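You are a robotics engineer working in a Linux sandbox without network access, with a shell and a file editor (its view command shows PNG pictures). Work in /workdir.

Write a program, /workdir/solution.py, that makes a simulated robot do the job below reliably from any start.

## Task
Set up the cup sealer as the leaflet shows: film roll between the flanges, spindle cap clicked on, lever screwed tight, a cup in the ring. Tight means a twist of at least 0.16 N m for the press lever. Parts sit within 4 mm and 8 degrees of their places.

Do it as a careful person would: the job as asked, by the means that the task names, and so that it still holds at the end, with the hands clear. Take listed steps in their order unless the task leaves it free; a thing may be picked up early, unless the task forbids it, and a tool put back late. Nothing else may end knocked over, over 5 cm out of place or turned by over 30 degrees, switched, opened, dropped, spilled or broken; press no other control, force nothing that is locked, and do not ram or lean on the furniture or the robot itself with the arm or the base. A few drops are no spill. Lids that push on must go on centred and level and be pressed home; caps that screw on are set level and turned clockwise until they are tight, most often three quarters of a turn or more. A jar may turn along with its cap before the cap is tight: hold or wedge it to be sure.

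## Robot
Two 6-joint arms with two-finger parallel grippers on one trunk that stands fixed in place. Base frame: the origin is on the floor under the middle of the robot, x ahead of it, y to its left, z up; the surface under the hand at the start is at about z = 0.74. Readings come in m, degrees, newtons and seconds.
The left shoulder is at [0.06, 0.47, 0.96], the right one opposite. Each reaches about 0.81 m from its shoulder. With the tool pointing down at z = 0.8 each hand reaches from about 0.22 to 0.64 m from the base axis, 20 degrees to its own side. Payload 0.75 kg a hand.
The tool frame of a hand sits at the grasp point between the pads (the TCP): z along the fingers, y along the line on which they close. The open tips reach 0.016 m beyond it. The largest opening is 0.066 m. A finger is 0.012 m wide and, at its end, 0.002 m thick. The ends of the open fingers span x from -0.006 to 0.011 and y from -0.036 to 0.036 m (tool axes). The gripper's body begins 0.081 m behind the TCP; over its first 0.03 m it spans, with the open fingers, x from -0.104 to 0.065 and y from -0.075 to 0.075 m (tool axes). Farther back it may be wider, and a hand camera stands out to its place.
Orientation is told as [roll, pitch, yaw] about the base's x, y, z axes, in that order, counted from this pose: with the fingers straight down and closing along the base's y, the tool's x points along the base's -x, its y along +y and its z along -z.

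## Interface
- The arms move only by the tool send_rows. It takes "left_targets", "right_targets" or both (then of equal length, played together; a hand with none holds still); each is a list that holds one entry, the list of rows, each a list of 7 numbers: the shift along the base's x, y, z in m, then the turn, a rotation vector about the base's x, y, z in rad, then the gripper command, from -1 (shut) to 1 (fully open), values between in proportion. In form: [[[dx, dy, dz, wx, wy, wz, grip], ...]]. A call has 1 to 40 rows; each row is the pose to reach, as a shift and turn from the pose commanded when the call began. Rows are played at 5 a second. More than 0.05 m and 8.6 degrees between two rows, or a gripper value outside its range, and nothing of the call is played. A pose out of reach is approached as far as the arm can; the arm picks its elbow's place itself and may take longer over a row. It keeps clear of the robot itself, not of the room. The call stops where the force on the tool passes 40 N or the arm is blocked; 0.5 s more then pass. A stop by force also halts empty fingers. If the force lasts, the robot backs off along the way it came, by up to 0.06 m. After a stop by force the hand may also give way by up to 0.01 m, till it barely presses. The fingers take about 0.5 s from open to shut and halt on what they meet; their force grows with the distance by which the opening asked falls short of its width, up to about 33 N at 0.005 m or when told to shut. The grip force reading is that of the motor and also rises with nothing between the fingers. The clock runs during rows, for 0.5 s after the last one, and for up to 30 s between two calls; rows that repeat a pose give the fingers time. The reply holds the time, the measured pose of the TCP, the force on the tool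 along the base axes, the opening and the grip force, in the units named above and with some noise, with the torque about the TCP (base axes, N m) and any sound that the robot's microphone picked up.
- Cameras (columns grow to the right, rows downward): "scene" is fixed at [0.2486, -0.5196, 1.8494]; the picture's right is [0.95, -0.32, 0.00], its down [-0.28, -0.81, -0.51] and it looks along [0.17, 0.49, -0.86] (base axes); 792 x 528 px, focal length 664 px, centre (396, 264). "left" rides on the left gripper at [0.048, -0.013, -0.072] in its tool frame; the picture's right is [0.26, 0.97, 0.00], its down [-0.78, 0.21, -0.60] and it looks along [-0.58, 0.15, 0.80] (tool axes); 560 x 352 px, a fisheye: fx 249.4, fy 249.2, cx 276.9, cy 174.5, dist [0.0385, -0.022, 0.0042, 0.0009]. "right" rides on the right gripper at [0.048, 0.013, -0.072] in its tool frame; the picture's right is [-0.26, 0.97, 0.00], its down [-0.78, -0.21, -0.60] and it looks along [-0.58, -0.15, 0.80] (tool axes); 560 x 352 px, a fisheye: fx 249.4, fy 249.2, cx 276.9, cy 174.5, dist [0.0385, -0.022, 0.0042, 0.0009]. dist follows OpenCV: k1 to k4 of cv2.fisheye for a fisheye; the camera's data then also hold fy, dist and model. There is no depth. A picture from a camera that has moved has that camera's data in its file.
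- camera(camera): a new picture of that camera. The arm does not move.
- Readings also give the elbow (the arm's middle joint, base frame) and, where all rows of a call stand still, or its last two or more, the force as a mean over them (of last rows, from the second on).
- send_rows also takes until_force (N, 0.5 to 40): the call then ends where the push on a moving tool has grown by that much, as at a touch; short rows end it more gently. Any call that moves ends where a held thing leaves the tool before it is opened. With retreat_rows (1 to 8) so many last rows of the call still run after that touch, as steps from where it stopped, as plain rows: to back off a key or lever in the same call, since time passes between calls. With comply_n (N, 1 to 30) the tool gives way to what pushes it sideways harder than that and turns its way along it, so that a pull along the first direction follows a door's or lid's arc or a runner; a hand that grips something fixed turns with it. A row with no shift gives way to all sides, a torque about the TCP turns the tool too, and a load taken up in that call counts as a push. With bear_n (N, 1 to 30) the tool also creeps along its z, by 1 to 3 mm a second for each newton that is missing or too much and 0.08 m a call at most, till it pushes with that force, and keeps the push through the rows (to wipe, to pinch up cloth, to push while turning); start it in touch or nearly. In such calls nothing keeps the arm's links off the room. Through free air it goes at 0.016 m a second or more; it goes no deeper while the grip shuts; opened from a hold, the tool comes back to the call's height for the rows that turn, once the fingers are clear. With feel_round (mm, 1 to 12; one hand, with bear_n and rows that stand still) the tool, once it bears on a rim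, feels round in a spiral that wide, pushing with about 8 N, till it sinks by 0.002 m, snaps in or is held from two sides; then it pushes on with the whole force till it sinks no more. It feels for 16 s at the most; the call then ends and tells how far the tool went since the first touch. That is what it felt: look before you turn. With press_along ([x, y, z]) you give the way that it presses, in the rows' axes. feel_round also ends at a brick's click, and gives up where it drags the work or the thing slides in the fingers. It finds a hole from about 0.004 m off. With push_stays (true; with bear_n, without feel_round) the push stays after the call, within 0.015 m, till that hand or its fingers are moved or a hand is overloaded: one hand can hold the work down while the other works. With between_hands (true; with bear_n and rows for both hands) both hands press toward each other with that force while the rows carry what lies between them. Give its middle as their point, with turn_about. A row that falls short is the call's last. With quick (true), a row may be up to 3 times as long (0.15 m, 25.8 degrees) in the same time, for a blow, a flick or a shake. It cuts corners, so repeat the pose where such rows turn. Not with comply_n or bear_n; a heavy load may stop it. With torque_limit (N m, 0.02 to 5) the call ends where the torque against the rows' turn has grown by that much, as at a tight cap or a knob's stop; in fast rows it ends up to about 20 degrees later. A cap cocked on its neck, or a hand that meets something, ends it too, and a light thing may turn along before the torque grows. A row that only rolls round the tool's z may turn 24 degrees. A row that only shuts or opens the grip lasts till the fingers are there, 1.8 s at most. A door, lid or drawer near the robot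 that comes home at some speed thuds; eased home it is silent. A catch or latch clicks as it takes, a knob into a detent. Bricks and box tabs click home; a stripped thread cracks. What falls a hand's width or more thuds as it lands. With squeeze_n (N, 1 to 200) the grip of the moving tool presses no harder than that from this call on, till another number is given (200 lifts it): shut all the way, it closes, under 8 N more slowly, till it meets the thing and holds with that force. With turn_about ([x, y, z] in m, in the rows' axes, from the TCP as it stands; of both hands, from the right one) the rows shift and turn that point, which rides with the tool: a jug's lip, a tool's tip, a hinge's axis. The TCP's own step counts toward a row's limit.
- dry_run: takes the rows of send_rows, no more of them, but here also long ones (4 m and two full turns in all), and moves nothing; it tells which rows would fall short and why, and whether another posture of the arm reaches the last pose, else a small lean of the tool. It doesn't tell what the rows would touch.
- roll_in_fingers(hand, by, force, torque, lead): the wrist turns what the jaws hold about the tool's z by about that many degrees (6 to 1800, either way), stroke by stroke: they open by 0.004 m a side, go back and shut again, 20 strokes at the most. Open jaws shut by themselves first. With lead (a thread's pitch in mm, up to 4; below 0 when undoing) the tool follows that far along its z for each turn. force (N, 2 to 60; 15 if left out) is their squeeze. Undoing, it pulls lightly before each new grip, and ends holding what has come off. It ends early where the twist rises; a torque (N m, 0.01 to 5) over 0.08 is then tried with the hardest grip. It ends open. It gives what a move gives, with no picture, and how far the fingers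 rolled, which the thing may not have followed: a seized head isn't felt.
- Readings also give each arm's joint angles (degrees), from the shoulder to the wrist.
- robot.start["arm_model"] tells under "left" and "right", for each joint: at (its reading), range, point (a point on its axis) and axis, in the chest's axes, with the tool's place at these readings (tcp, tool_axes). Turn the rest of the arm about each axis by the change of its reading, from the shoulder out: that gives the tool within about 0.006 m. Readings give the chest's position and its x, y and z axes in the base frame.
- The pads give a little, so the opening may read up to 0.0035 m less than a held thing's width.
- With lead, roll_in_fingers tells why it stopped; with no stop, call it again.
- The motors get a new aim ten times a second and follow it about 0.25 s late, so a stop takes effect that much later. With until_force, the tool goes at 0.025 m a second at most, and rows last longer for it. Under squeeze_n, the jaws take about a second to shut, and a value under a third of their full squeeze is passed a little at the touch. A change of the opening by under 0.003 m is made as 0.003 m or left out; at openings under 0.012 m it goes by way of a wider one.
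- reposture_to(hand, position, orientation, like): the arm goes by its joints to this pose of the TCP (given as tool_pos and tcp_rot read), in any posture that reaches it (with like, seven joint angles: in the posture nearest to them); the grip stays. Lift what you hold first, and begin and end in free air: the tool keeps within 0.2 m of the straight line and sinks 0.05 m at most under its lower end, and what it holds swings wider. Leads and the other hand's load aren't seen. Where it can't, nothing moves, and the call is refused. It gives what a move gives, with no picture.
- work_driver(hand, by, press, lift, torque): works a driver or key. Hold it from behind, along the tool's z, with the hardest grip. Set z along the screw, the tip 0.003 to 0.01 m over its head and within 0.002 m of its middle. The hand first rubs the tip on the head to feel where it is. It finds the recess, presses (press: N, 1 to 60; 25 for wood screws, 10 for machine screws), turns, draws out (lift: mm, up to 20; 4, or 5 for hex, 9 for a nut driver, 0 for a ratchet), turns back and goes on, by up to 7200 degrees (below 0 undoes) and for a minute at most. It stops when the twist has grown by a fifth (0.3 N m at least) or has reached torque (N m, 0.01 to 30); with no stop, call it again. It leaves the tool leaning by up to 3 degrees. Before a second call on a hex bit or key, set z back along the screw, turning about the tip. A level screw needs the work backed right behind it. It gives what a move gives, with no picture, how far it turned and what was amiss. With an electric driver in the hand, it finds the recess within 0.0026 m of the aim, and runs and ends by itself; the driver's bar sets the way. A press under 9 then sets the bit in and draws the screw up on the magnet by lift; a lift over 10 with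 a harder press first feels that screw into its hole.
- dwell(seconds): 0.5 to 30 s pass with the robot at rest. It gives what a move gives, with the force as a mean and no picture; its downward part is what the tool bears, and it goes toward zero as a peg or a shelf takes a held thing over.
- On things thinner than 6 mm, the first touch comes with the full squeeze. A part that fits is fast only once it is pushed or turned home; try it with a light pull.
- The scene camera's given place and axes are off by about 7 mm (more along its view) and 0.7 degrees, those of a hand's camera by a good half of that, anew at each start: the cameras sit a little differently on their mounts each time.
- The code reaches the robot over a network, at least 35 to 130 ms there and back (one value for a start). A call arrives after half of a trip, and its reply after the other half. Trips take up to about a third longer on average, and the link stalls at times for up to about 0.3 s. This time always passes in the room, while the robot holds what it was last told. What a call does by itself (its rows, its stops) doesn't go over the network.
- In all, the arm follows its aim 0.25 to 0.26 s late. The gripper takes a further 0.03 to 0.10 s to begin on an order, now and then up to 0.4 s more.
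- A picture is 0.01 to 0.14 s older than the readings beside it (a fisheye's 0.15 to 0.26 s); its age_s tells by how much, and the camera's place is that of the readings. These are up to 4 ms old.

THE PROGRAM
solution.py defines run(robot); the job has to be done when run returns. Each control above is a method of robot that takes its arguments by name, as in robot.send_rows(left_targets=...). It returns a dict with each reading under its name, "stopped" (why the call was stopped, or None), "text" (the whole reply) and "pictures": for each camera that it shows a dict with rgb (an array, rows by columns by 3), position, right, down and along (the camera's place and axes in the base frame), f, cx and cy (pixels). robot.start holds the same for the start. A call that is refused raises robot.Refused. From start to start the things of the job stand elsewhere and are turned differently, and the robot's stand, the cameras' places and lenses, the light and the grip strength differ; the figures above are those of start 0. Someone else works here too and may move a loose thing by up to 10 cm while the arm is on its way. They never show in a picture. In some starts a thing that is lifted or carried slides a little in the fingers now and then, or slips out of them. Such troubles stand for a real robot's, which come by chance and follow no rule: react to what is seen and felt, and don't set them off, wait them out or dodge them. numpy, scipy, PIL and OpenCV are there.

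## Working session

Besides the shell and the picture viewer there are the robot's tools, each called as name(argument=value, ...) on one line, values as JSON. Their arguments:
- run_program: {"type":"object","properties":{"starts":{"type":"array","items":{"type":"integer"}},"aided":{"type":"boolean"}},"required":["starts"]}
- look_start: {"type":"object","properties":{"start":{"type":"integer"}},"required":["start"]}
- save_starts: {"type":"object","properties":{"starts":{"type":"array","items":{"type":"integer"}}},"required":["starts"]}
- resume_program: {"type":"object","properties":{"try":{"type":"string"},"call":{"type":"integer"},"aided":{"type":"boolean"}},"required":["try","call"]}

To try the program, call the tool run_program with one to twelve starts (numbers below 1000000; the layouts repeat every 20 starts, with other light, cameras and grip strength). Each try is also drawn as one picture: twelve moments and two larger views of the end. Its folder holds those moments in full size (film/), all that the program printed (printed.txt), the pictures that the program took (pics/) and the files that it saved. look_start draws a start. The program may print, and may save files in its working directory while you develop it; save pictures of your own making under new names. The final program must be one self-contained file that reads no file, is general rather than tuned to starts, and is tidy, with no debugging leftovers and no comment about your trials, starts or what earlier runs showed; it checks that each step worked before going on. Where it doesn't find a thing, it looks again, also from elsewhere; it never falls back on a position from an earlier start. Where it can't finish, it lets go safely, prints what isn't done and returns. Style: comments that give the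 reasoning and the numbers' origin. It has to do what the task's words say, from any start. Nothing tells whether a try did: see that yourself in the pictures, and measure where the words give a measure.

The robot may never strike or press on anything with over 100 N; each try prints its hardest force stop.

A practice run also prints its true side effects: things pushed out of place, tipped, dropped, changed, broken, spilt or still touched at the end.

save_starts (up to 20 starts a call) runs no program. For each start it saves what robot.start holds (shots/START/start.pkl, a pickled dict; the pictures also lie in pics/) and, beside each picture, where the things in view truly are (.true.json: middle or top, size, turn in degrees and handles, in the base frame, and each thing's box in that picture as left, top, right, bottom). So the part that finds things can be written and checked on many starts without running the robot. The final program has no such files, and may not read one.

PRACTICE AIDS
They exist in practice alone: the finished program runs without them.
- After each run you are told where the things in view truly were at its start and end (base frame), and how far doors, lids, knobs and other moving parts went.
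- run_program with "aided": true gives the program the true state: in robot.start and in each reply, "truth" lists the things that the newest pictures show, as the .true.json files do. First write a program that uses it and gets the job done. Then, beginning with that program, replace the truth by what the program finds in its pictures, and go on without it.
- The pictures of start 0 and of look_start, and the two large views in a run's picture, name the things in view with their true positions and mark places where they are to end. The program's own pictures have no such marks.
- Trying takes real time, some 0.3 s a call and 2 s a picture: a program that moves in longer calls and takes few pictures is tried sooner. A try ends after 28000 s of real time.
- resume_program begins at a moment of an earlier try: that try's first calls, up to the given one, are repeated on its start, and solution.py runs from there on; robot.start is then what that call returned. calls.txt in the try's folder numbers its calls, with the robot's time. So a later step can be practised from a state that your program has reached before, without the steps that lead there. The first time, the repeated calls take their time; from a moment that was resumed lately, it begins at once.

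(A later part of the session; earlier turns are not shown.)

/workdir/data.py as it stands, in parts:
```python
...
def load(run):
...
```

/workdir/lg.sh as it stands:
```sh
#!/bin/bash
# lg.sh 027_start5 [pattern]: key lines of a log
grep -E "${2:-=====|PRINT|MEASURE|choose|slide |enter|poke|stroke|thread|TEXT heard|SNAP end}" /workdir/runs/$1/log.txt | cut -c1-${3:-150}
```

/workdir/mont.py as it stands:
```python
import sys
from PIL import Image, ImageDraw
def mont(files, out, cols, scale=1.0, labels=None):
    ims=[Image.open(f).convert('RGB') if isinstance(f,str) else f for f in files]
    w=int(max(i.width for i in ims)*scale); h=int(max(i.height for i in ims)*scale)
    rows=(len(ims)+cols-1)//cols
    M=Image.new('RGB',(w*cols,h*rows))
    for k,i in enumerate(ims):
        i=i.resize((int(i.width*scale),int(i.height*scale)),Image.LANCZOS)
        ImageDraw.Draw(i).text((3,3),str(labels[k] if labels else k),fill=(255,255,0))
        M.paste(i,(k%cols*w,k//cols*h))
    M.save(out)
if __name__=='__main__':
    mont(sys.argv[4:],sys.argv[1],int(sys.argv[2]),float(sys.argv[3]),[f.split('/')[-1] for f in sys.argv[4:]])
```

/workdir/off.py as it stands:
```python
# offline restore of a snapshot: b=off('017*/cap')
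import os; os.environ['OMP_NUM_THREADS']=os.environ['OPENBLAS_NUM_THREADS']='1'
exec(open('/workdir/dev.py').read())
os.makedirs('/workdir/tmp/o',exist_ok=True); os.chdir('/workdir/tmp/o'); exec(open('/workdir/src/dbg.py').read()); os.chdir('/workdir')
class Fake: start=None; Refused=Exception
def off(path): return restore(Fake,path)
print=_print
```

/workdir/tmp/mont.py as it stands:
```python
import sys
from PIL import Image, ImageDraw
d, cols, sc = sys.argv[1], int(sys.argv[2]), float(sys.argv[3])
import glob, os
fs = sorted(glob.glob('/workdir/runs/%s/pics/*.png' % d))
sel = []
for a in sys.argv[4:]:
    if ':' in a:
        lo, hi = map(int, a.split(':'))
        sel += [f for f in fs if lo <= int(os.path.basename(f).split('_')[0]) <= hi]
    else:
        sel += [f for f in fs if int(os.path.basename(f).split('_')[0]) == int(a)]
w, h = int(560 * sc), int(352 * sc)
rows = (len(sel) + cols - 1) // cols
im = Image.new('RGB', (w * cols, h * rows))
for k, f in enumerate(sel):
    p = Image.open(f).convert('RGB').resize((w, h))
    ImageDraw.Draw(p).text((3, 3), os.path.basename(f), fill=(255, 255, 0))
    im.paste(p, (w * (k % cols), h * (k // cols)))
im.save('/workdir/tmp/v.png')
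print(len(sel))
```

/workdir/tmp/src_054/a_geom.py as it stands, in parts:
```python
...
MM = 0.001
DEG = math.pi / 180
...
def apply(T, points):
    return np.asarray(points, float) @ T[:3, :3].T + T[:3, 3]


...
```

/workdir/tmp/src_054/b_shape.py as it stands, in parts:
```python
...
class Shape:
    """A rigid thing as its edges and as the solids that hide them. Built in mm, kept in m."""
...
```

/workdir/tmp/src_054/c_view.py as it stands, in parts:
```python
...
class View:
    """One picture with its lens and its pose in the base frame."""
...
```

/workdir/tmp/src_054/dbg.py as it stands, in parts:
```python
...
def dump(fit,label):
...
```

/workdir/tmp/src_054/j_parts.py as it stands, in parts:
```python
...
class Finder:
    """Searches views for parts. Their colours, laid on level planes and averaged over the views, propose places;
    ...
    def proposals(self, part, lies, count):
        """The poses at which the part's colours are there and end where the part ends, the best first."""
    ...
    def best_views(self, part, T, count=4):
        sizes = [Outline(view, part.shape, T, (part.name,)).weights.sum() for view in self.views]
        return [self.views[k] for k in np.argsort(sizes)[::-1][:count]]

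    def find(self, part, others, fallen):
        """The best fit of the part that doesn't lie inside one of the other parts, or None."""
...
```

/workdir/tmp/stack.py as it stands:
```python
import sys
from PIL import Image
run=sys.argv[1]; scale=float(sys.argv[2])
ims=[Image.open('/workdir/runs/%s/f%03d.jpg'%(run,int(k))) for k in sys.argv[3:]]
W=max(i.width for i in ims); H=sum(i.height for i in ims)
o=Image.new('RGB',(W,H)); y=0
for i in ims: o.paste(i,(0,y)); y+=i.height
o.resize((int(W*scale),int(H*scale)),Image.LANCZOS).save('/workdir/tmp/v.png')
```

```bash
cd /workdir && cat runs/055_start200/log.txt | cut -c1-150 && ls runs/055_start200/pics | grep png | tr '\n' ' ' && echo && ls runs/054_start200/pics | grep png | head -28 | tr '\n' ' ' && python3 tmp/mont.py 054_start200 5 0.55 0:48
```

```text
 118.8 SNAP survey call 44 wall 97 cpu 18 rss 241 MB camera 16 reposture_to 2 send_rows 60
 118.8 inner flange [ 521.4 -114.5  788. ] [-0.2  1.  -0. ]
 118.8 film roll [ 314.8 -120.9  775.8] [ 0.  1. -0.]
 118.8 outer flange [ 536.8 -196.   787.9] [ 0.2 -1.  -0. ]
 118.8 cap [ 386.9 -283.8  768.2] [-0.3  1.  -0. ]
 118.8 roller [636.3 268.6 764.7] [-0.5 -0.9 -0. ]
 118.8 winder [540.2 317.4 764.9] [ 0.1  1.  -0. ]
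 118.8 pan [299.8 486.6 753.9] [ 0. -0.  1.]
 118.8 ring [305.7 322.8 753.2] [ 0. -0.  1.]
 118.8 cup [436.5 290.1 794.6] [-0.  0.  1.]
 118.8 lever [432.6 479.9 844.6] [-0. -0.  1.]
 118.8 block [431.9 480.  764.6] [ 0. -0.  1.]
000_left.png 000_right.png 000_scene.png 001_scene.png 002_right.png 003_left.png 009_right.png 012_right.png 015_right.png 018_right.png 020_right.png 023_right.png 025_right.png 028_right.png 030_right.png 034_left.png 037_left.png 043_left.png 046_left.png 048_left.png 051_left.png 053_left.png 056_left.png 058_left.png 
000_left.png 000_right.png 000_scene.png 001_scene.png 002_right.png 003_left.png 009_right.png 012_right.png 015_right.png 018_right.png 020_right.png 023_right.png 025_right.png 028_right.png 030_right.png 034_left.png 037_left.png 043_left.png 046_left.png 048_left.png 051_left.png 053_left.png 056_left.png 058_left.png 062_right.png 065_right.png 067_right.png 073_right.png 20
```

View /workdir/tmp/v.png

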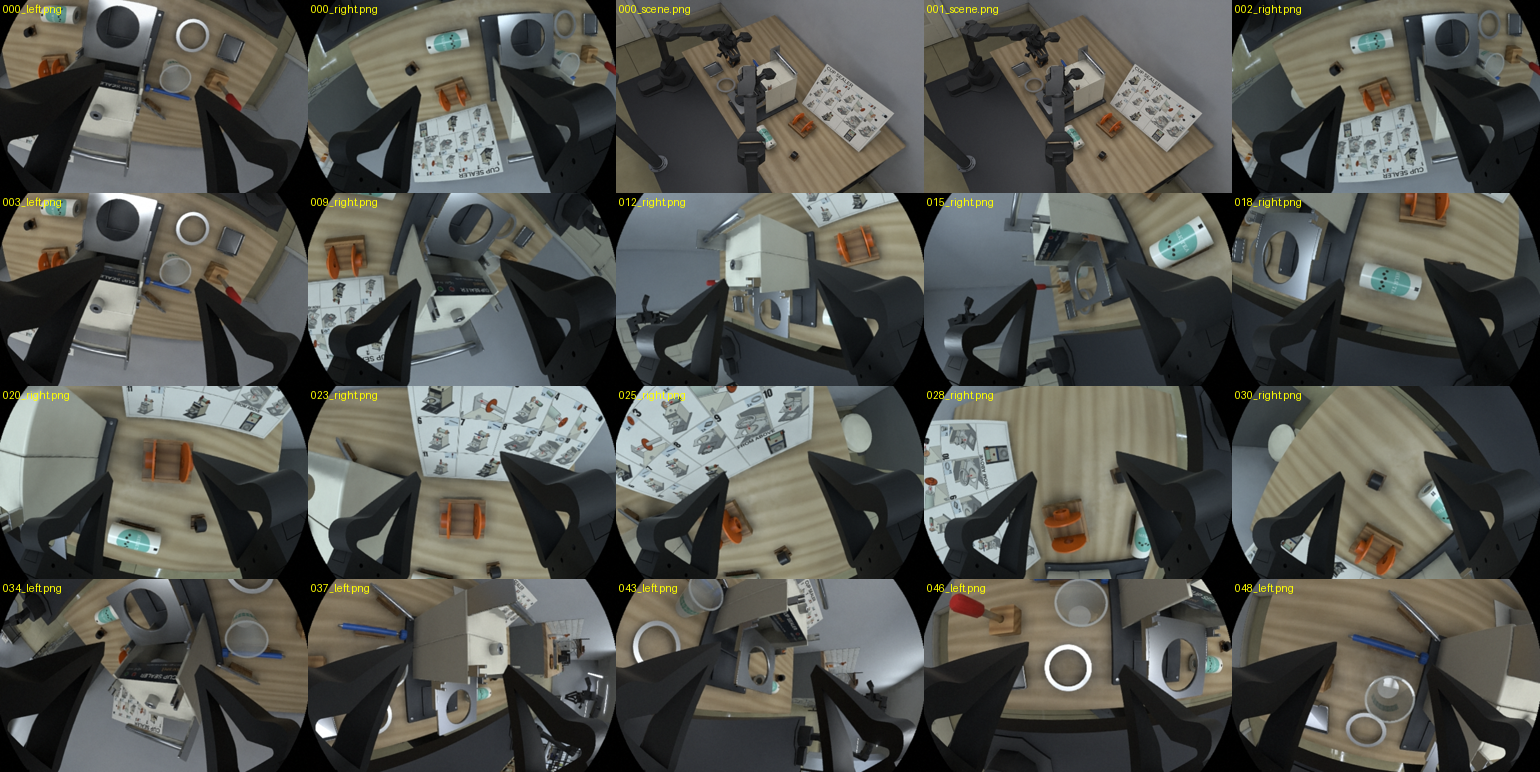

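```bash
cd /workdir && cat > tmp/fv.py <<'E'
exec(open('/workdir/off.py').read() if __import__('os').path.exists('/workdir/off.py') else open('/workdir/src/off.py').read())
def load_views(path):
    out=[]
    for d in pickle.load(open('/workdir/runs/'+path+'.pkl','rb')):
        v=View.__new__(View); vars(v).update(d); v.source=v; v.rgb=cv2.imdecode(d['rgb'],1)
        v.usable=np.unpackbits(d['usable'])[:v.height*v.width].reshape(v.height,v.width)>0
        bl={}
        for k,(sv,T) in d['blockers'].items():
            s=Shape.__new__(Shape); vars(s).update(sv); bl[k]=(s,T)
        v.blockers=bl; out.append(v)
    return out
E
cat > tmp/t200.py <<'E'
exec(open('/workdir/tmp/fv.py').read())
for src in ('055','054'):
    views=load_views('055_start200/finder1')
    fs=[f for f in sorted(glob.glob('runs/%s_start200/pics/*.png'%src)) if 9<=int(os.path.basename(f)[:3])<=58]
    for v,f in zip(views,fs):
        im=np.array(Image.open(f).convert('RGB')); 
        if src=='054': print(os.path.basename(f),np.abs(im.astype(int)-v.rgb).mean().round(2),end='; ')
        v.rgb=im
    b=off('055_start200/survey')
    for p in b.parts+[b.block]: p.pose=None; b.room.things.pop(p.name,None)
    F=Finder(views)
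    for p in b.parts[:-1]: b.find(F,p,False)
    p=b.parts[-1]
    print()
    for score,T in F.proposals(p,p.lies,10)[:6]:
        fit=p.fit(F.best_views(p,T),T,4*MM,4*DEG,2*MM,1.5*DEG)
        print(src,'%.2f'%score,apply(T,p.centre)*1000,T[:3,2],'share %.2f sup %.0f col %.2f'%(fit.share,fit.support,fit.colour),fit.believable,apply(fit.pose,p.centre)*1000,fit.sizes)
E
python3 tmp/t200.py
```

```text
Traceback (most recent call last):
  File "/workdir/tmp/t200.py", line 1, in <module>
    exec(open('/workdir/tmp/fv.py').read())
    ~~~~^^^^^^^^^^^^^^^^^^^^^^^^^^^^^^^^^^^
  File "<string>", line 1, in <module>
  File "<string>", line 3, in <module>
  File "<string>", line 6, in <module>
  File "/workdir/tmp/mont.py", line 3, in <module>
    d, cols, sc = sys.argv[1], int(sys.argv[2]), float(sys.argv[3])
                  ~~~~~~~~^^^
IndexError: list index out of range
```

```bash
cd /workdir && mv tmp/mont.py tmp/pm.py && ls *.py && PYTHONPATH=/workdir python3 tmp/t200.py
```

```text
ba0.py
chk.py
data.py
dev.py
finger_fit.py
fm.py
kin.py
modelfit.py
mont.py
off.py
partfit.py
plantest.py
prof.py
sealer_fit.py
sealer_fit2.py
solution.py
t.py
t2.py
t3.py
why.pyTraceback (most recent call last):
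  File "/workdir/tmp/t200.py", line 1, in <module>
    exec(open('/workdir/tmp/fv.py').read())
    ~~~~^^^^^^^^^^^^^^^^^^^^^^^^^^^^^^^^^^^
  File "<string>", line 1, in <module>
  File "<string>", line 3, in <module>
  File "<string>", line 4, in <module>
  File "/workdir/src/head.py", line 5, in <module>
    import cv2
ModuleNotFoundError: No module named 'cv2'
```

```bash
cd /workdir && echo $PYTHONPATH; sed -i '1i import sys; sys.path.append("/workdir")' tmp/fv.py; python3 tmp/t200.py
```

```text
055 0.80 [428. 480. 844.] [0. 0. 1.] share 0.44 sup 90 col 0.97 True [432.6 479.9 844.6] [74.9 56.5 44.7 29.9]
055 0.45 [255.2 322.3 752.2] [-0.2 -1.   0.1] share 0.05 sup 10 col 0.02 False [255.  322.3 752. ] [61.4 58.  43.7 29.3]
055 0.45 [305.7 372.8 752.2] [1.  0.2 0.1] share 0.07 sup 13 col 0.02 False [290.9 369.4 752.8] [58.9 48.4 55.1 38.5]
055 0.45 [305.  273.1 752.2] [-0.9 -0.3  0.1] share 0.09 sup 16 col 0.02 False [297.5 269.3 752.4] [71.3 37.8 32.8 29.3]
055 0.44 [436. 504. 844.] [0. 0. 1.] share 0.20 sup 43 col 0.32 False [442.4 504.  843.3] [64.7 58.  52.1 35.7]
055 0.43 [286.5 369.9 752.2] [0.9 0.5 0.1] share 0.03 sup 6 col 0.02 False [277.5 363.4 752.8] [55.5 52.3 47.9 32.5]
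009_right.png 1.75; 012_right.png 2.0; 015_right.png 2.15; 018_right.png 3.42; 020_right.png 2.22; 023_right.png 3.69; 025_right.png 2.54; 028_right.png 2.74; 030_right.png 1.56; 034_left.png 0.98; 037_left.png 1.61; 043_left.png 1.34; 046_left.png 1.41; 048_left.png 2.69; 051_left.png 3.46; 053_left.png 1.08; 056_left.png 1.76; 058_left.png 1.96; 
054 0.79 [428. 480. 844.] [0. 0. 1.] share 0.42 sup 87 col 0.97 True [432.9 480.4 845.3] [74.9 57.3 44.8 29.6]
054 0.45 [305.7 372.8 752.2] [1.  0.2 0.1] share 0.04 sup 9 col 0.02 False [304.7 372.9 752.6] [61.3 50.5 51.5 41.6]
054 0.44 [255.2 318.3 752.2] [-0.2 -1.   0.1] share 0.04 sup 8 col 0.02 False [254.8 318.3 752. ] [63.1 56.2 42.8 27.2]
054 0.43 [309.  370.9 752.2] [-0.9  0.3  0.1] share 0.08 sup 15 col 0.03 False [308.4 375.1 752.5] [64.5 46.9 38.6 39.3]
054 0.43 [290.5 369.9 752.2] [0.9 0.5 0.1] share 0.04 sup 7 col 0.02 False [292.5 371.3 753. ] [52.5 55.1 51.1 31.9]
054 0.43 [315.3 530.4 752.2] [1.  0.1 0.1] share 0.15 sup 30 col 0.02 False [318.6 528.1 750.3] [73.  61.7 44.  20.3]
```

```bash
cd /workdir && cat > tmp/miss.py <<'E'
import pickle,glob,numpy as np,sys
sys.path.append('/workdir')
exec(open('/workdir/dev.py').read())
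n=0
for f in sorted(glob.glob('runs/0[3-5]*_start*/inner_flange.pkl')):
    try: st=pickle.load(open(f,'rb'))
    except Exception as e: print(f,'ERR',e); continue
    n+=1
    m=[k for k,(p,_) in st['parts'].items() if p is None]
    if m: print(f,m)
print(n)
E
python3 tmp/miss.py 2>&1 | tail -20; sed -n 110,275p src/c_view.py
```

```text
67
class Outline:
    """The edge points of a shape that a view should show."""

    def __init__(self, view, shape, T, ignore=()):
        self.view, self.shape, self.pose = view, shape, T
        M = inv(view.pose) @ T
        eye = inv(M)[:3, 3]
        points, tangents, lengths, owners = shape.edges(eye)
        pixels, seen = view.sees(apply(T, points), ignore)
        k = np.flatnonzero(seen)
        k = k[shape.clear | ~shape.hides(eye, points[k])]
        step = view.project(apply(M, points[k] + tangents[k] * MM)) - pixels[k]
        scale = np.maximum(np.linalg.norm(step, axis=1), 1e-6)
        self.index, self.points, self.pixels, self.owners = k, points[k], pixels[k], owners[k]
        self.normals = np.c_[-step[:, 1], step[:, 0]] / scale[:, None]
        # Each point counts for the length of edge that it stands for, up to 4 px.
        self.weights = np.minimum(scale * lengths[k] / MM / 4, 1.0)

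    def search(self, reach):
        """Find the candidate edges up to reach px to either side of each point."""
        gx, gy, light = gradients(self.view.source, self.view.by_hue)
        offsets = np.arange(-reach - 1, reach + 2, dtype=np.float32)
        n = self.normals[:, None, :]
        t = np.stack([n[..., 1], -n[..., 0]], axis=-1)
        line = self.pixels[:, None, :] + offsets[None, :, None] * n

        def sample(image, at):
            return cv2.remap(image, at.astype(np.float32), None, cv2.INTER_LINEAR, borderMode=cv2.BORDER_REPLICATE)

        x, y = (sum(sample(g, line + d * t) for d in (-1.5, 0, 1.5)) / 3 for g in (gx, gy))
        across = np.linalg.norm(x * n[..., :1] + y * n[..., 1:], axis=2)
        along = np.linalg.norm(x * t[..., :1] + y * t[..., 1:], axis=2)
        before, here, after = across[:, :-2], across[:, 1:-1], across[:, 2:]
        peak = (here >= before) & (here > after) & self.view.lookup(self.view.usable, line[:, 1:-1])
        self.offsets = offsets[1:-1] + np.where(peak, 0.5 * (after - before) / np.maximum(2 * here - before - after, 1e-6), 0)
        self.strengths = peak * edge_strength(here - 1.2 * along[:, 1:-1], sample(light, line)[:, 1:-1])
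        # Two model edges under 2.5 px apart melt into one in the picture, which then lies on neither.
        i, j = cKDTree(self.pixels).query_pairs(4.0, output_type="ndarray").T
        gap = np.abs(((self.pixels[i] - self.pixels[j]) * self.normals[i]).sum(1))
        melt = (gap > 0.7) & (gap < 2.5) & (np.abs((self.normals[i] * self.normals[j]).sum(1)) > 0.95)
        self.trust = np.ones(len(self.pixels))
        self.trust[np.r_[i[melt], j[melt]]] = 0.25

    def moved(self, T):
        """How far each point moves across its edge when the shape goes to this pose."""
        return ((self.view.project(apply(inv(self.view.pose) @ T, self.points)) - self.pixels) * self.normals).sum(1)

    def scores(self, moves, blur, count=160):
        """How well the picture's edges bear out the shape after each of the moves, which must leave its aspect much the same."""
        if self.weights.sum() < 3:
            return np.zeros(len(moves))
        view, total = self.view, np.cumsum(self.weights)
        k = np.searchsorted(total, (np.arange(count) + 0.5) * total[-1] / count)
        bins = np.rint(np.arctan2(self.normals[k, 1], self.normals[k, 0]) * 8 / math.pi).astype(int) % 8
        points, maps, out = apply(self.pose, self.points[k]).astype(np.float32), view.edge_maps(blur), []
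        for chunk in np.array_split((inv(view.pose) @ moves).astype(np.float32), len(moves) // 400 + 1):
            pixels = view.project(points @ chunk[:, :3, :3].transpose(0, 2, 1) + chunk[:, None, :3, 3])
            u = np.clip(np.rint(pixels[..., 0] / 2), 0, maps.shape[2] - 1).astype(int)
            v = np.clip(np.rint(pixels[..., 1] / 2), 0, maps.shape[1] - 1).astype(int)
            out.append(maps[bins, v, u].mean(1) / 127)
        return np.concatenate(out)

    def match(self, moved, sigma):
        """Each point's distance to the edge that probably is its own, and how sure that is."""
        gaps = self.offsets - moved[:, None]
        odds = self.strengths * np.exp(-0.5 * (gaps / sigma) ** 2)
        total = odds.sum(1)
        return (odds * gaps).sum(1) / (total + 1e-9), total / (total + 0.15)


class Fit:
    """Fits the pose place(x) of a shape to the edges in some views. x is scaled so that its prior is a unit normal.

    Each view's own pose may give way within its doubt."""

    def __init__(self, views, shape, place, x, reaches=(4, 3, 2, 2), ignore=()):
        size = len(x)
        x = np.r_[x, np.zeros(6 * len(views))]
        self.shape = shape

        def seen(k, x):
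            view = views[k]
            return view.pose @ twist(view.doubt @ x[size + 6 * k:][:6]) @ inv(view.pose) @ place(x[:size])

        for reach in reaches:
            found = []
            for k, view in enumerate(views):
                T = seen(k, x)
                outline = Outline(view, shape, T, ignore)
                if len(outline.points) >= 4:
                    outline.search(reach + 1)
                    chain = np.zeros((6, len(x)))
                    for i in [*range(size), *range(size + 6 * k, size + 6 * k + 6)]:
                        chain[:, i] = _small_twist(inv(T) @ seen(k, x + 1e-3 * np.eye(len(x))[i])) / 1e-3
                    slopes = np.array([outline.moved(T @ twist(1e-5 * e)) for e in np.eye(6)]).T / 1e-5
                    found.append((k, outline, slopes @ chain))
            for sigma in np.maximum(np.array([0.6, 0.5, 0.4]) * reach, 0.8):
                information, pull = np.eye(len(x)), -x
                for k, outline, J in found:
                    gap, sure = outline.match(outline.moved(seen(k, x)), sigma)
                    # Neighbouring points err alike, so one counts as 1.5 px although it's measured to 0.3 px.
                    w = outline.weights * outline.trust * sure / (1.5 ** 2 + 0.3 * sigma ** 2)
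                    information = information + J.T @ (J * w[:, None])
                    pull = pull + J.T @ (w * gap)
                x += np.linalg.solve(information, pull)
        self.x, self.pose, self.surprise = x[:size], place(x[:size]), float(x @ x)
        self.covariance = np.linalg.inv(information)[:size, :size]
        self.seen = [seen(k, x) for k in range(len(views))]  # the pose as each view has it
        self.found = [(o, o.match(o.moved(seen(k, x)), 1.0)[1]) for k, o, _ in found]
        self.sizes, self.supports = np.zeros((2, len(views)))  # how much edge each view should show, and does show
        for (k, _, _), (outline, sure) in zip(found, self.found):
            self.sizes[k], self.supports[k] = outline.weights.sum(), outline.weights @ sure
        self.support = self.supports.sum()
        self.share = self.support / max(self.sizes.sum(), 1e-9)
        # The same with the views counting alike, as long as each has a fair length of edge to show.
        counts = np.minimum(1.0, 30 / (self.sizes + 1e-9))
        self.agreement = counts @ self.supports / max(counts @ self.sizes, 1e-9)


def _small_twist(T):
    return np.array([T[2, 1], T[0, 2], T[1, 0], *T[:3, 3]])


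def grid(*axes):
    return np.stack(np.meshgrid(*axes, indexing="ij"), axis=-1).reshape(-1, len(axes))


def twists(vectors):
    moves = np.tile(np.eye(4), (len(vectors), 1, 1))
    moves[:, :3, :3] = Rotation.from_rotvec(vectors[:, :3]).as_matrix()
    moves[:, :3, 3] = vectors[:, 3:]
    return moves


def shifts(vectors):
    return twists(np.c_[np.zeros((len(vectors), 3)), vectors])


def track(views, shape, before, spread, after=np.eye(4), ignore=()):
    """Fit a shape that is expected at before @ twist(spread @ z) @ after, z being a unit normal.

    Where the doubt spans more than a few pixels, likely poses are first drawn by lot and scored."""

    def place(z):
        return before @ twist(spread @ z) @ after

    size = spread.shape[1]
    starts = np.zeros((1, size))
    outlines = [Outline(view, shape, before @ after, ignore) for view in views]
    weights = np.concatenate([o.weights for o in outlines])
    slopes = np.array([np.concatenate([o.moved(place(0.01 * e)) for o in outlines]) for e in np.eye(size)]) / 0.01
    squares, ways = np.linalg.eigh((slopes * weights) @ slopes.T / (weights.sum() + 1e-9))
    pixels = np.sqrt(np.maximum(squares, 1e-9))
    if pixels.max() > 2.5:
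        lots = np.random.default_rng(0)
        Z = lots.normal(size=(3000, size)) * 1.4
        for blur in (4, 2, 1):
            moves = before @ twists(Z @ spread.T) @ inv(before)
            scores = sum(o.weights.sum() * o.scores(moves, blur, 160 // len(views)) for o in outlines) / weights.sum()
            best = Z[np.argsort(0.002 * (Z * Z).sum(1) - scores)[:40]]
            Z = np.repeat(best, 30, axis=0) + (lots.normal(size=(1200, size)) * np.minimum(0.5, 0.5 * blur / pixels)) @ ways.T
        for z in best:
            if len(starts) < 4 and np.linalg.norm((starts[1:] - z) @ ways * pixels, axis=1).min(initial=9) > 2:
                starts = np.r_[starts, [z]]
    return max((Fit(views, shape, place, z, ignore=ignore) for z in starts), key=lambda f: f.share - 0.003 * f.surprise)
```

```bash
cd /workdir && cat > tmp/t200b.py <<'E'
exec(open('/workdir/tmp/fv.py').read())
views=load_views('055_start200/finder1')
b=off('055_start200/survey')
for p in b.parts+[b.block]: p.pose=None; b.room.things.pop(p.name,None)
F=Finder(views)
for p in b.parts[:-1]+[b.block]:
    f=F.find(p,[],False); print(p.name,'score %.2f share %.2f sup %.0f col %.2f'%(f.score,f.share,f.support,f.colour)); b.find(F,p,False)
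p=b.parts[-1]
ims=[]
for gl in (True,False):
    p.glints=gl
    for score,T in F.proposals(p,p.lies,10)[:1]:
        fit=p.fit(F.best_views(p,T),T,4*MM,4*DEG,2*MM,1.5*DEG)
        print(gl,'%.2f'%score,apply(T,p.centre)*1000,T[:3,2],'share %.2f sup %.0f col %.2f'%(fit.share,fit.support,fit.colour),fit.believable,apply(fit.pose,p.centre)*1000,fit.sizes,fit.supports)
        os.chdir('tmp/o'); n=dump(fit,'x'); os.chdir('/workdir'); ims.append(Image.open('tmp/o/f%03d.jpg'%n))
I=Image.new('RGB',(ims[0].width,ims[0].height*2))
for k,i in enumerate(ims): I.paste(i,(0,k*i.height))
I.resize((I.width*5//10,I.height*5//10)).save('tmp/v.png')
E
python3 tmp/t200b.py; ./lg.sh 053_start96 "=====|PRINT|choose|handover|FIND|finder|fit f|HOLD|DROP" 170 | sed -n '/===== outer/,/===== cap/p' | head -60
```

```text
inner flange score 1.06 share 0.67 sup 215 col 0.97
film roll score 1.15 share 0.82 sup 219 col 0.98
outer flange score 1.02 share 0.69 sup 217 col 0.92
cap score 1.04 share 0.68 sup 81 col 0.91
roller score 1.02 share 0.66 sup 168 col 0.99
winder score 1.04 share 0.75 sup 270 col 0.97
pan score 1.01 share 0.74 sup 169 col 0.72
ring score 1.10 share 0.79 sup 381 col 0.99
cup score 0.89 share 0.76 sup 462 col 0.95
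block score 1.01 share 0.66 sup 175 col 0.96
True 0.80 [428. 480. 844.] [0. 0. 1.] share 0.54 sup 87 col 0.97 True [432.5 479.8 844.6] [61.2 46.6 31.3 20.7] [34.4 28.2 15.5  8.4]
False 0.80 [428. 480. 844.] [0. 0. 1.] share 0.74 sup 118 col 0.97 True [432.1 479.4 844.5] [61.9 46.6 30.4 20.6] [47.9 32.7 21.1 16.5]
 593.2 ===== outer flange
 593.2 choose outer flange 0.96 right 1 p [-3.9  0.7 20.9] z [ 0.5 -0.1 -0.9]
 611.8   fit f087 fit<close_fit share 0.70 agree 0.70 (0.70/168) z [ 0.2 -0.2  0.  -0.4 -0.7  0.2] sealer 0.74/225
 611.8 choose outer flange 0.96 right 1 p [-4.8  1.8 20.1] z [ 0.6 -0.2 -0.8]
 620.7   fit f088 fit<close_fit share 0.75 agree 0.74 (0.70/168 0.79/238) z [ 0.2 -0.2  0.  -0.1 -0.2  0.3] sealer 0.74/225 0.74/245
 624.5   fit f089 fit<close_fit share 0.75 agree 0.74 (0.70/168 0.79/239 0.75/255) z [ 0.1 -0.1  0.1 -0.  -0.  -0. ] sealer 0.74/225 0.74/245 0.74/253
 632.6 DROP outer flange [ 444.1 -163.4  842.3]
 635.3 PRINT outer flange: injected drop | follow<trace<line<g<pick<bring<install
 651.1   fit f090 fit<search share 0.73 agree 0.73 (0.74/37 0.74/36 0.72/36 0.00/0) z [-0.   0.   0.2  0.2 -0.1 -0. ] sealer 0.74/301 0.72/501 0.79/106 0.75/339
 651.1   fit f090 fit<search share 0.00 agree 0.00 (0.00/0 0.00/0 0.00/0 0.00/0) z [0. 0. 0. 0. 0. 0.] sealer 0.79/106 0.72/501 0.75/339 0.74/301
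 651.1   fit f090 fit<search share 0.00 agree 0.00 (0.00/0 0.00/0 0.00/0 0.00/0) z [0. 0. 0. 0. 0. 0.] sealer 0.79/106 0.72/501 0.75/339 0.74/301
 651.1   fit f090 fit<search share 0.00 agree 0.00 (0.00/0 0.00/0 0.00/0 0.00/0) z [0. 0. 0. 0. 0. 0.] sealer 0.79/106 0.72/501 0.75/339 0.74/301
 651.1   fit f091 fit<search share 0.77 agree 0.77 (0.79/66 0.78/56 0.74/56 0.00/0) z [ 0.2  0.1 -0.   0.5 -1.  -1.1] sealer 0.72/501 0.75/339 0.74/301 0.79/106
 651.1   fit f092 fit<search share 0.55 agree 0.55 (0.55/7 0.00/0 0.00/0 0.00/0) z [0.  0.1 0.  1.5 0.  0.1] sealer 0.72/501 0.79/106 0.75/339 0.74/301
 651.1   fit f092 fit<search share 0.00 agree 0.00 (0.00/0 0.00/0 0.00/0 0.00/0) z [0. 0. 0. 0. 0. 0.] sealer 0.79/106 0.72/501 0.75/339 0.74/301
 651.1   finder f093 share 0.68 colour 0.90 score 1.04
 651.1 FIND find_near outer flange True [ 459.6 -117.   758. ] [  8.1   1.3 -99.7]
 651.1 choose outer flange -2.45 right 2 p [20.5 19.  -8. ] z [0. 0. 1.]
 659.3   fit f094 fit<close_fit share 0.67 agree 0.67 (0.67/195) z [-0.2  1.7  0.  -0.4 -0.3  2.1] sealer 0.78/131
 659.3 choose outer flange -2.45 right 2 p [23.5 15.1 -8. ] z [0. 0. 1.]
 667.1   fit f095 fit<close_fit share 0.67 agree 0.67 (0.67/194 0.66/205) z [-0.2  0.3 -0.   0.1 -0.   0.1] sealer 0.78/131 0.75/106
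 669.8   fit f096 fit<close_fit share 0.66 agree 0.66 (0.67/195 0.66/208 0.65/179) z [0.  0.2 0.  0.  0.  0. ] sealer 0.78/131 0.75/106 0.67/58
 680.2   fit f097 check_hold<check_hold share 0.64 agree 0.64 (0.64/137) z [-0.7  0.2  0.2 -1.2 -0.7  0.1] sealer 0.73/91
 680.2   HOLD True turn [-1.   0.5  0.4] shift [-2.9 -0.9  0.2]
 680.2 handover outer flange 1.23 from right at [ 340.6   81.6 1042.1] [-0.1  0.9 -0.5] family 1 p [-6.5  3.8 16.7] z [ 0.8 -0.5 -0.3]
 701.4   fit f098 check_hold<check_hold share 0.59 agree 0.60 (0.67/132 0.53/162) z [-0.8  0.3 -0.  -0.  -0.6 -0.1] sealer 0.77/207 0.73/542
 701.4   HOLD True turn [-1.2  1.  -0. ] shift [-0.1 -0.7 -0.2]
 706.5   fit f099 fit<close_fit share 0.49 agree 0.49 (0.54/162 0.45/220) z [ 0.   0.   0.   0.  -0.  -0.3] sealer 0.73/542 0.71/364
 710.3   fit f100 fit<close_fit share 0.46 agree 0.47 (0.54/162 0.46/222 0.41/251) z [-0.1 -0.   0.  -0.   0.1 -0.2] sealer 0.73/542 0.71/364 0.70/320
 715.0 PRINT outer flange: the fingers closed to 0 mm on the outer flange | take<hand_over<put<bring<install
 717.7 handover outer flange 1.23 from right at [ 392.2   45.3 1024.1] [-0.4  0.9 -0.3] family 1 p [-6.5  3.8 16.7] z [ 0.8 -0.5 -0.3]
 739.9   fit f101 check_hold<check_hold share 0.60 agree 0.60 (0.67/130 0.54/137) z [-0.2  0.4 -0.1  0.3  0.  -0.4] sealer 0.71/273 0.71/482
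 739.9   HOLD True turn [-0.4  1.1 -0.1] shift [ 0.7  0.1 -1. ]
 747.5   fit f102 fit<close_fit share 0.49 agree 0.50 (0.55/136 0.45/214) z [-0.1 -0.   0.  -0.1 -0.1 -0.5] sealer 0.71/482 0.74/421
 749.9   fit f103 fit<close_fit share 0.45 agree 0.46 (0.55/135 0.45/214 0.40/247) z [-0. -0. -0.  0.  0. -0.] sealer 0.71/482 0.74/421 0.73/351
 756.0 PRINT outer flange: the fingers closed to 0 mm on the outer flange | take<hand_over<put<bring<install
 803.5   fit f104 check_hold<check_hold share 0.65 agree 0.65 (0.64/130 0.68/118 0.62/79) z [-0.2 -0.2 -0.1  0.4  1.   0.5] sealer 0.65/54 0.72/140 0.75/176
 803.5   HOLD True turn [-0.3 -0.7 -0.1] shift [1.1 1.2 1.3]
 830.8   fit f105 fit<search share 0.69 agree 0.69 (0.70/34 0.71/33 0.59/7 0.00/0) z [ 0.1 -0.   0.5  0.2 -0.1 -0. ] sealer 0.79/216 0.76/454 - 0.71/315
 830.8   fit f105 fit<search share 0.00 agree 0.00 (0.00/0 0.00/0 0.00/0 0.00/0) z [0. 0. 0. 0. 0. 0.] sealer - 0.76/454 0.71/315 0.79/216
 830.8   fit f105 fit<search share 0.00 agree 0.00 (0.00/0 0.00/0 0.00/0 0.00/0) z [0. 0. 0. 0. 0. 0.] sealer - 0.76/454 0.71/315 0.79/216
 830.8   fit f105 fit<search share 0.00 agree 0.00 (0.00/0 0.00/0 0.00/0 0.00/0) z [0. 0. 0. 0. 0. 0.] sealer - 0.76/454 0.71/315 0.79/216
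 830.8   fit f106 fit<search share 0.78 agree 0.77 (0.80/62 0.72/17 0.00/0 0.00/0) z [ 0.4  0.2 -0.   0.3 -1.2 -0.8] sealer 0.79/216 0.76/454 - 0.71/315
 830.8   fit f106 fit<search share 0.00 agree 0.00 (0.00/0 0.00/0 0.00/0 0.00/0) z [0. 0. 0. 0. 0. 0.] sealer - 0.76/454 0.71/315 0.79/216
 830.8   fit f106 fit<search share 0.00 agree 0.00 (0.00/0 0.00/0 0.00/0 0.00/0) z [0. 0. 0. 0. 0. 0.] sealer - 0.76/454 0.71/315 0.79/216
 830.8   finder f107 share 0.73 colour 0.87 score 1.00
 830.8 FIND find_near outer flange True [ 456.8 -117.2  760.8] [   0.5    1.  -100. ]
 830.8 choose outer flange -2.45 right 2 p [-27.2  -6.2  -8. ] z [0. 0. 1.]
 840.7   fit f108 fit<close_fit share 0.66 agree 0.66 (0.66/195) z [-0.4  0.3  0.  -0.1 -0.2  1. ] sealer 0.76/148
 840.7 choose outer flange -2.45 right 2 p [20.5 19.  -8. ] z [0. 0. 1.]
 844.0   fit f109 fit<close_fit share 0.64 agree 0.64 (0.66/195 0.62/194) z [-0.1  0.   0.   0.1 -0.   0.1] sealer 0.76/148 0.76/106
 846.6   fit f110 fit<close_fit share 0.64 agree 0.64 (0.66/195 0.62/193 0.65/184) z [ 0.  -0.1  0.   0.1  0.  -0. ] sealer 0.76/148 0.76/106 0.74/75
 857.0   fit f111 check_hold<check_hold share 0.65 agree 0.65 (0.65/136) z [-0.3 -0.1  0.4 -1.7 -0.8 -0.4] sealer 0.76/101
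 857.0   HOLD True turn [-0.5 -0.2  0.5] shift [-4.2 -0.9 -1.1]
 857.0 handover outer flange 1.23 from right at [ 383.    57.8 1026.4] [-0.4  0.9 -0.3] family 1 p [-7.1  2.6 16.7] z [ 0.9 -0.3 -0.3]
 877.6   fit f112 check_hold<check_hold share 0.59 agree 0.60 (0.67/136 0.53/153) z [-0.4  0.5 -0.  -0.1 -1.1 -0.3] sealer 0.74/264 0.73/505
 877.6   HOLD True turn [-0.6  1.6 -0.1] shift [-0.3 -1.3 -0.8]
 884.5   fit f113 fit<close_fit share 0.48 agree 0.49 (0.53/151 0.46/223) z [ 0.   0.  -0.   0.2 -0.1 -0.5] sealer 0.73/505 0.74/408
 886.9   fit f114 fit<close_fit share 0.45 agree 0.46 (0.52/152 0.46/223 0.40/250) z [-0.  -0.   0.  -0.1  0.1  0. ] sealer 0.73/505 0.74/408 0.74/439
 891.6 PRINT outer flange: the fingers closed to 0 mm on the outer flange | take<hand_over<put<bring<install
```

View /workdir/tmp/v.png

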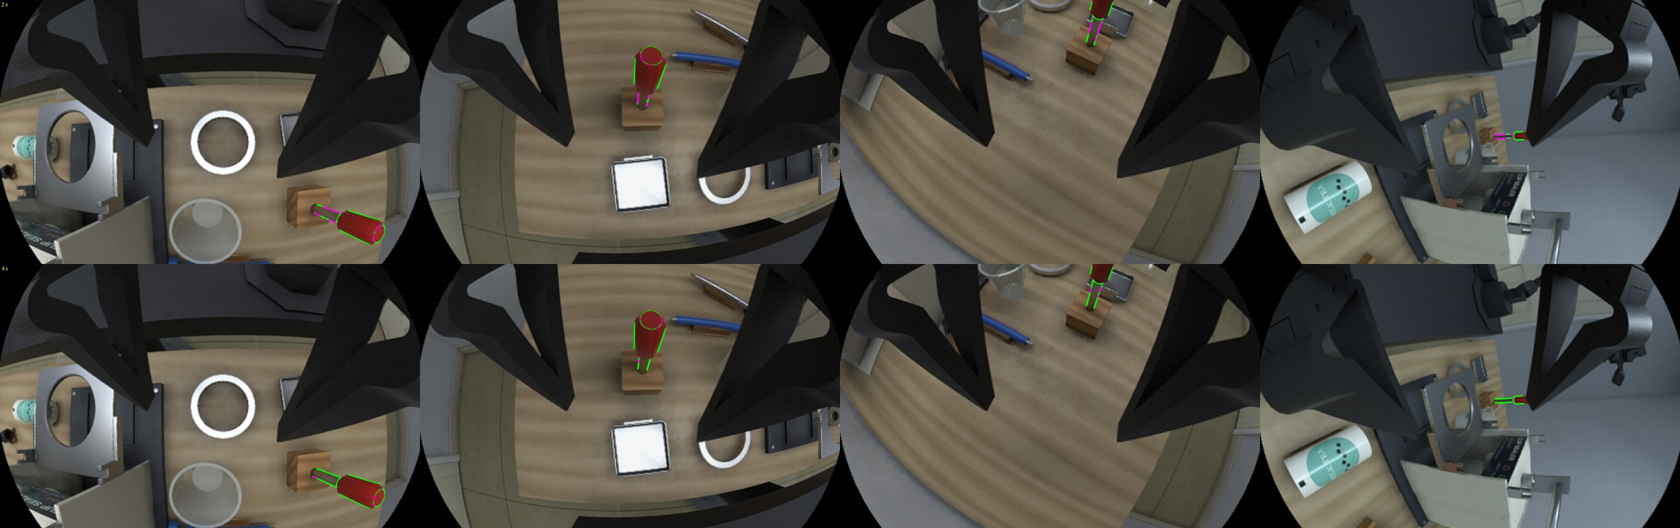

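```bash
cd /workdir && python3 tmp/stack.py 053_start96 0.6 94 98 100
```

```text
(no output)
```

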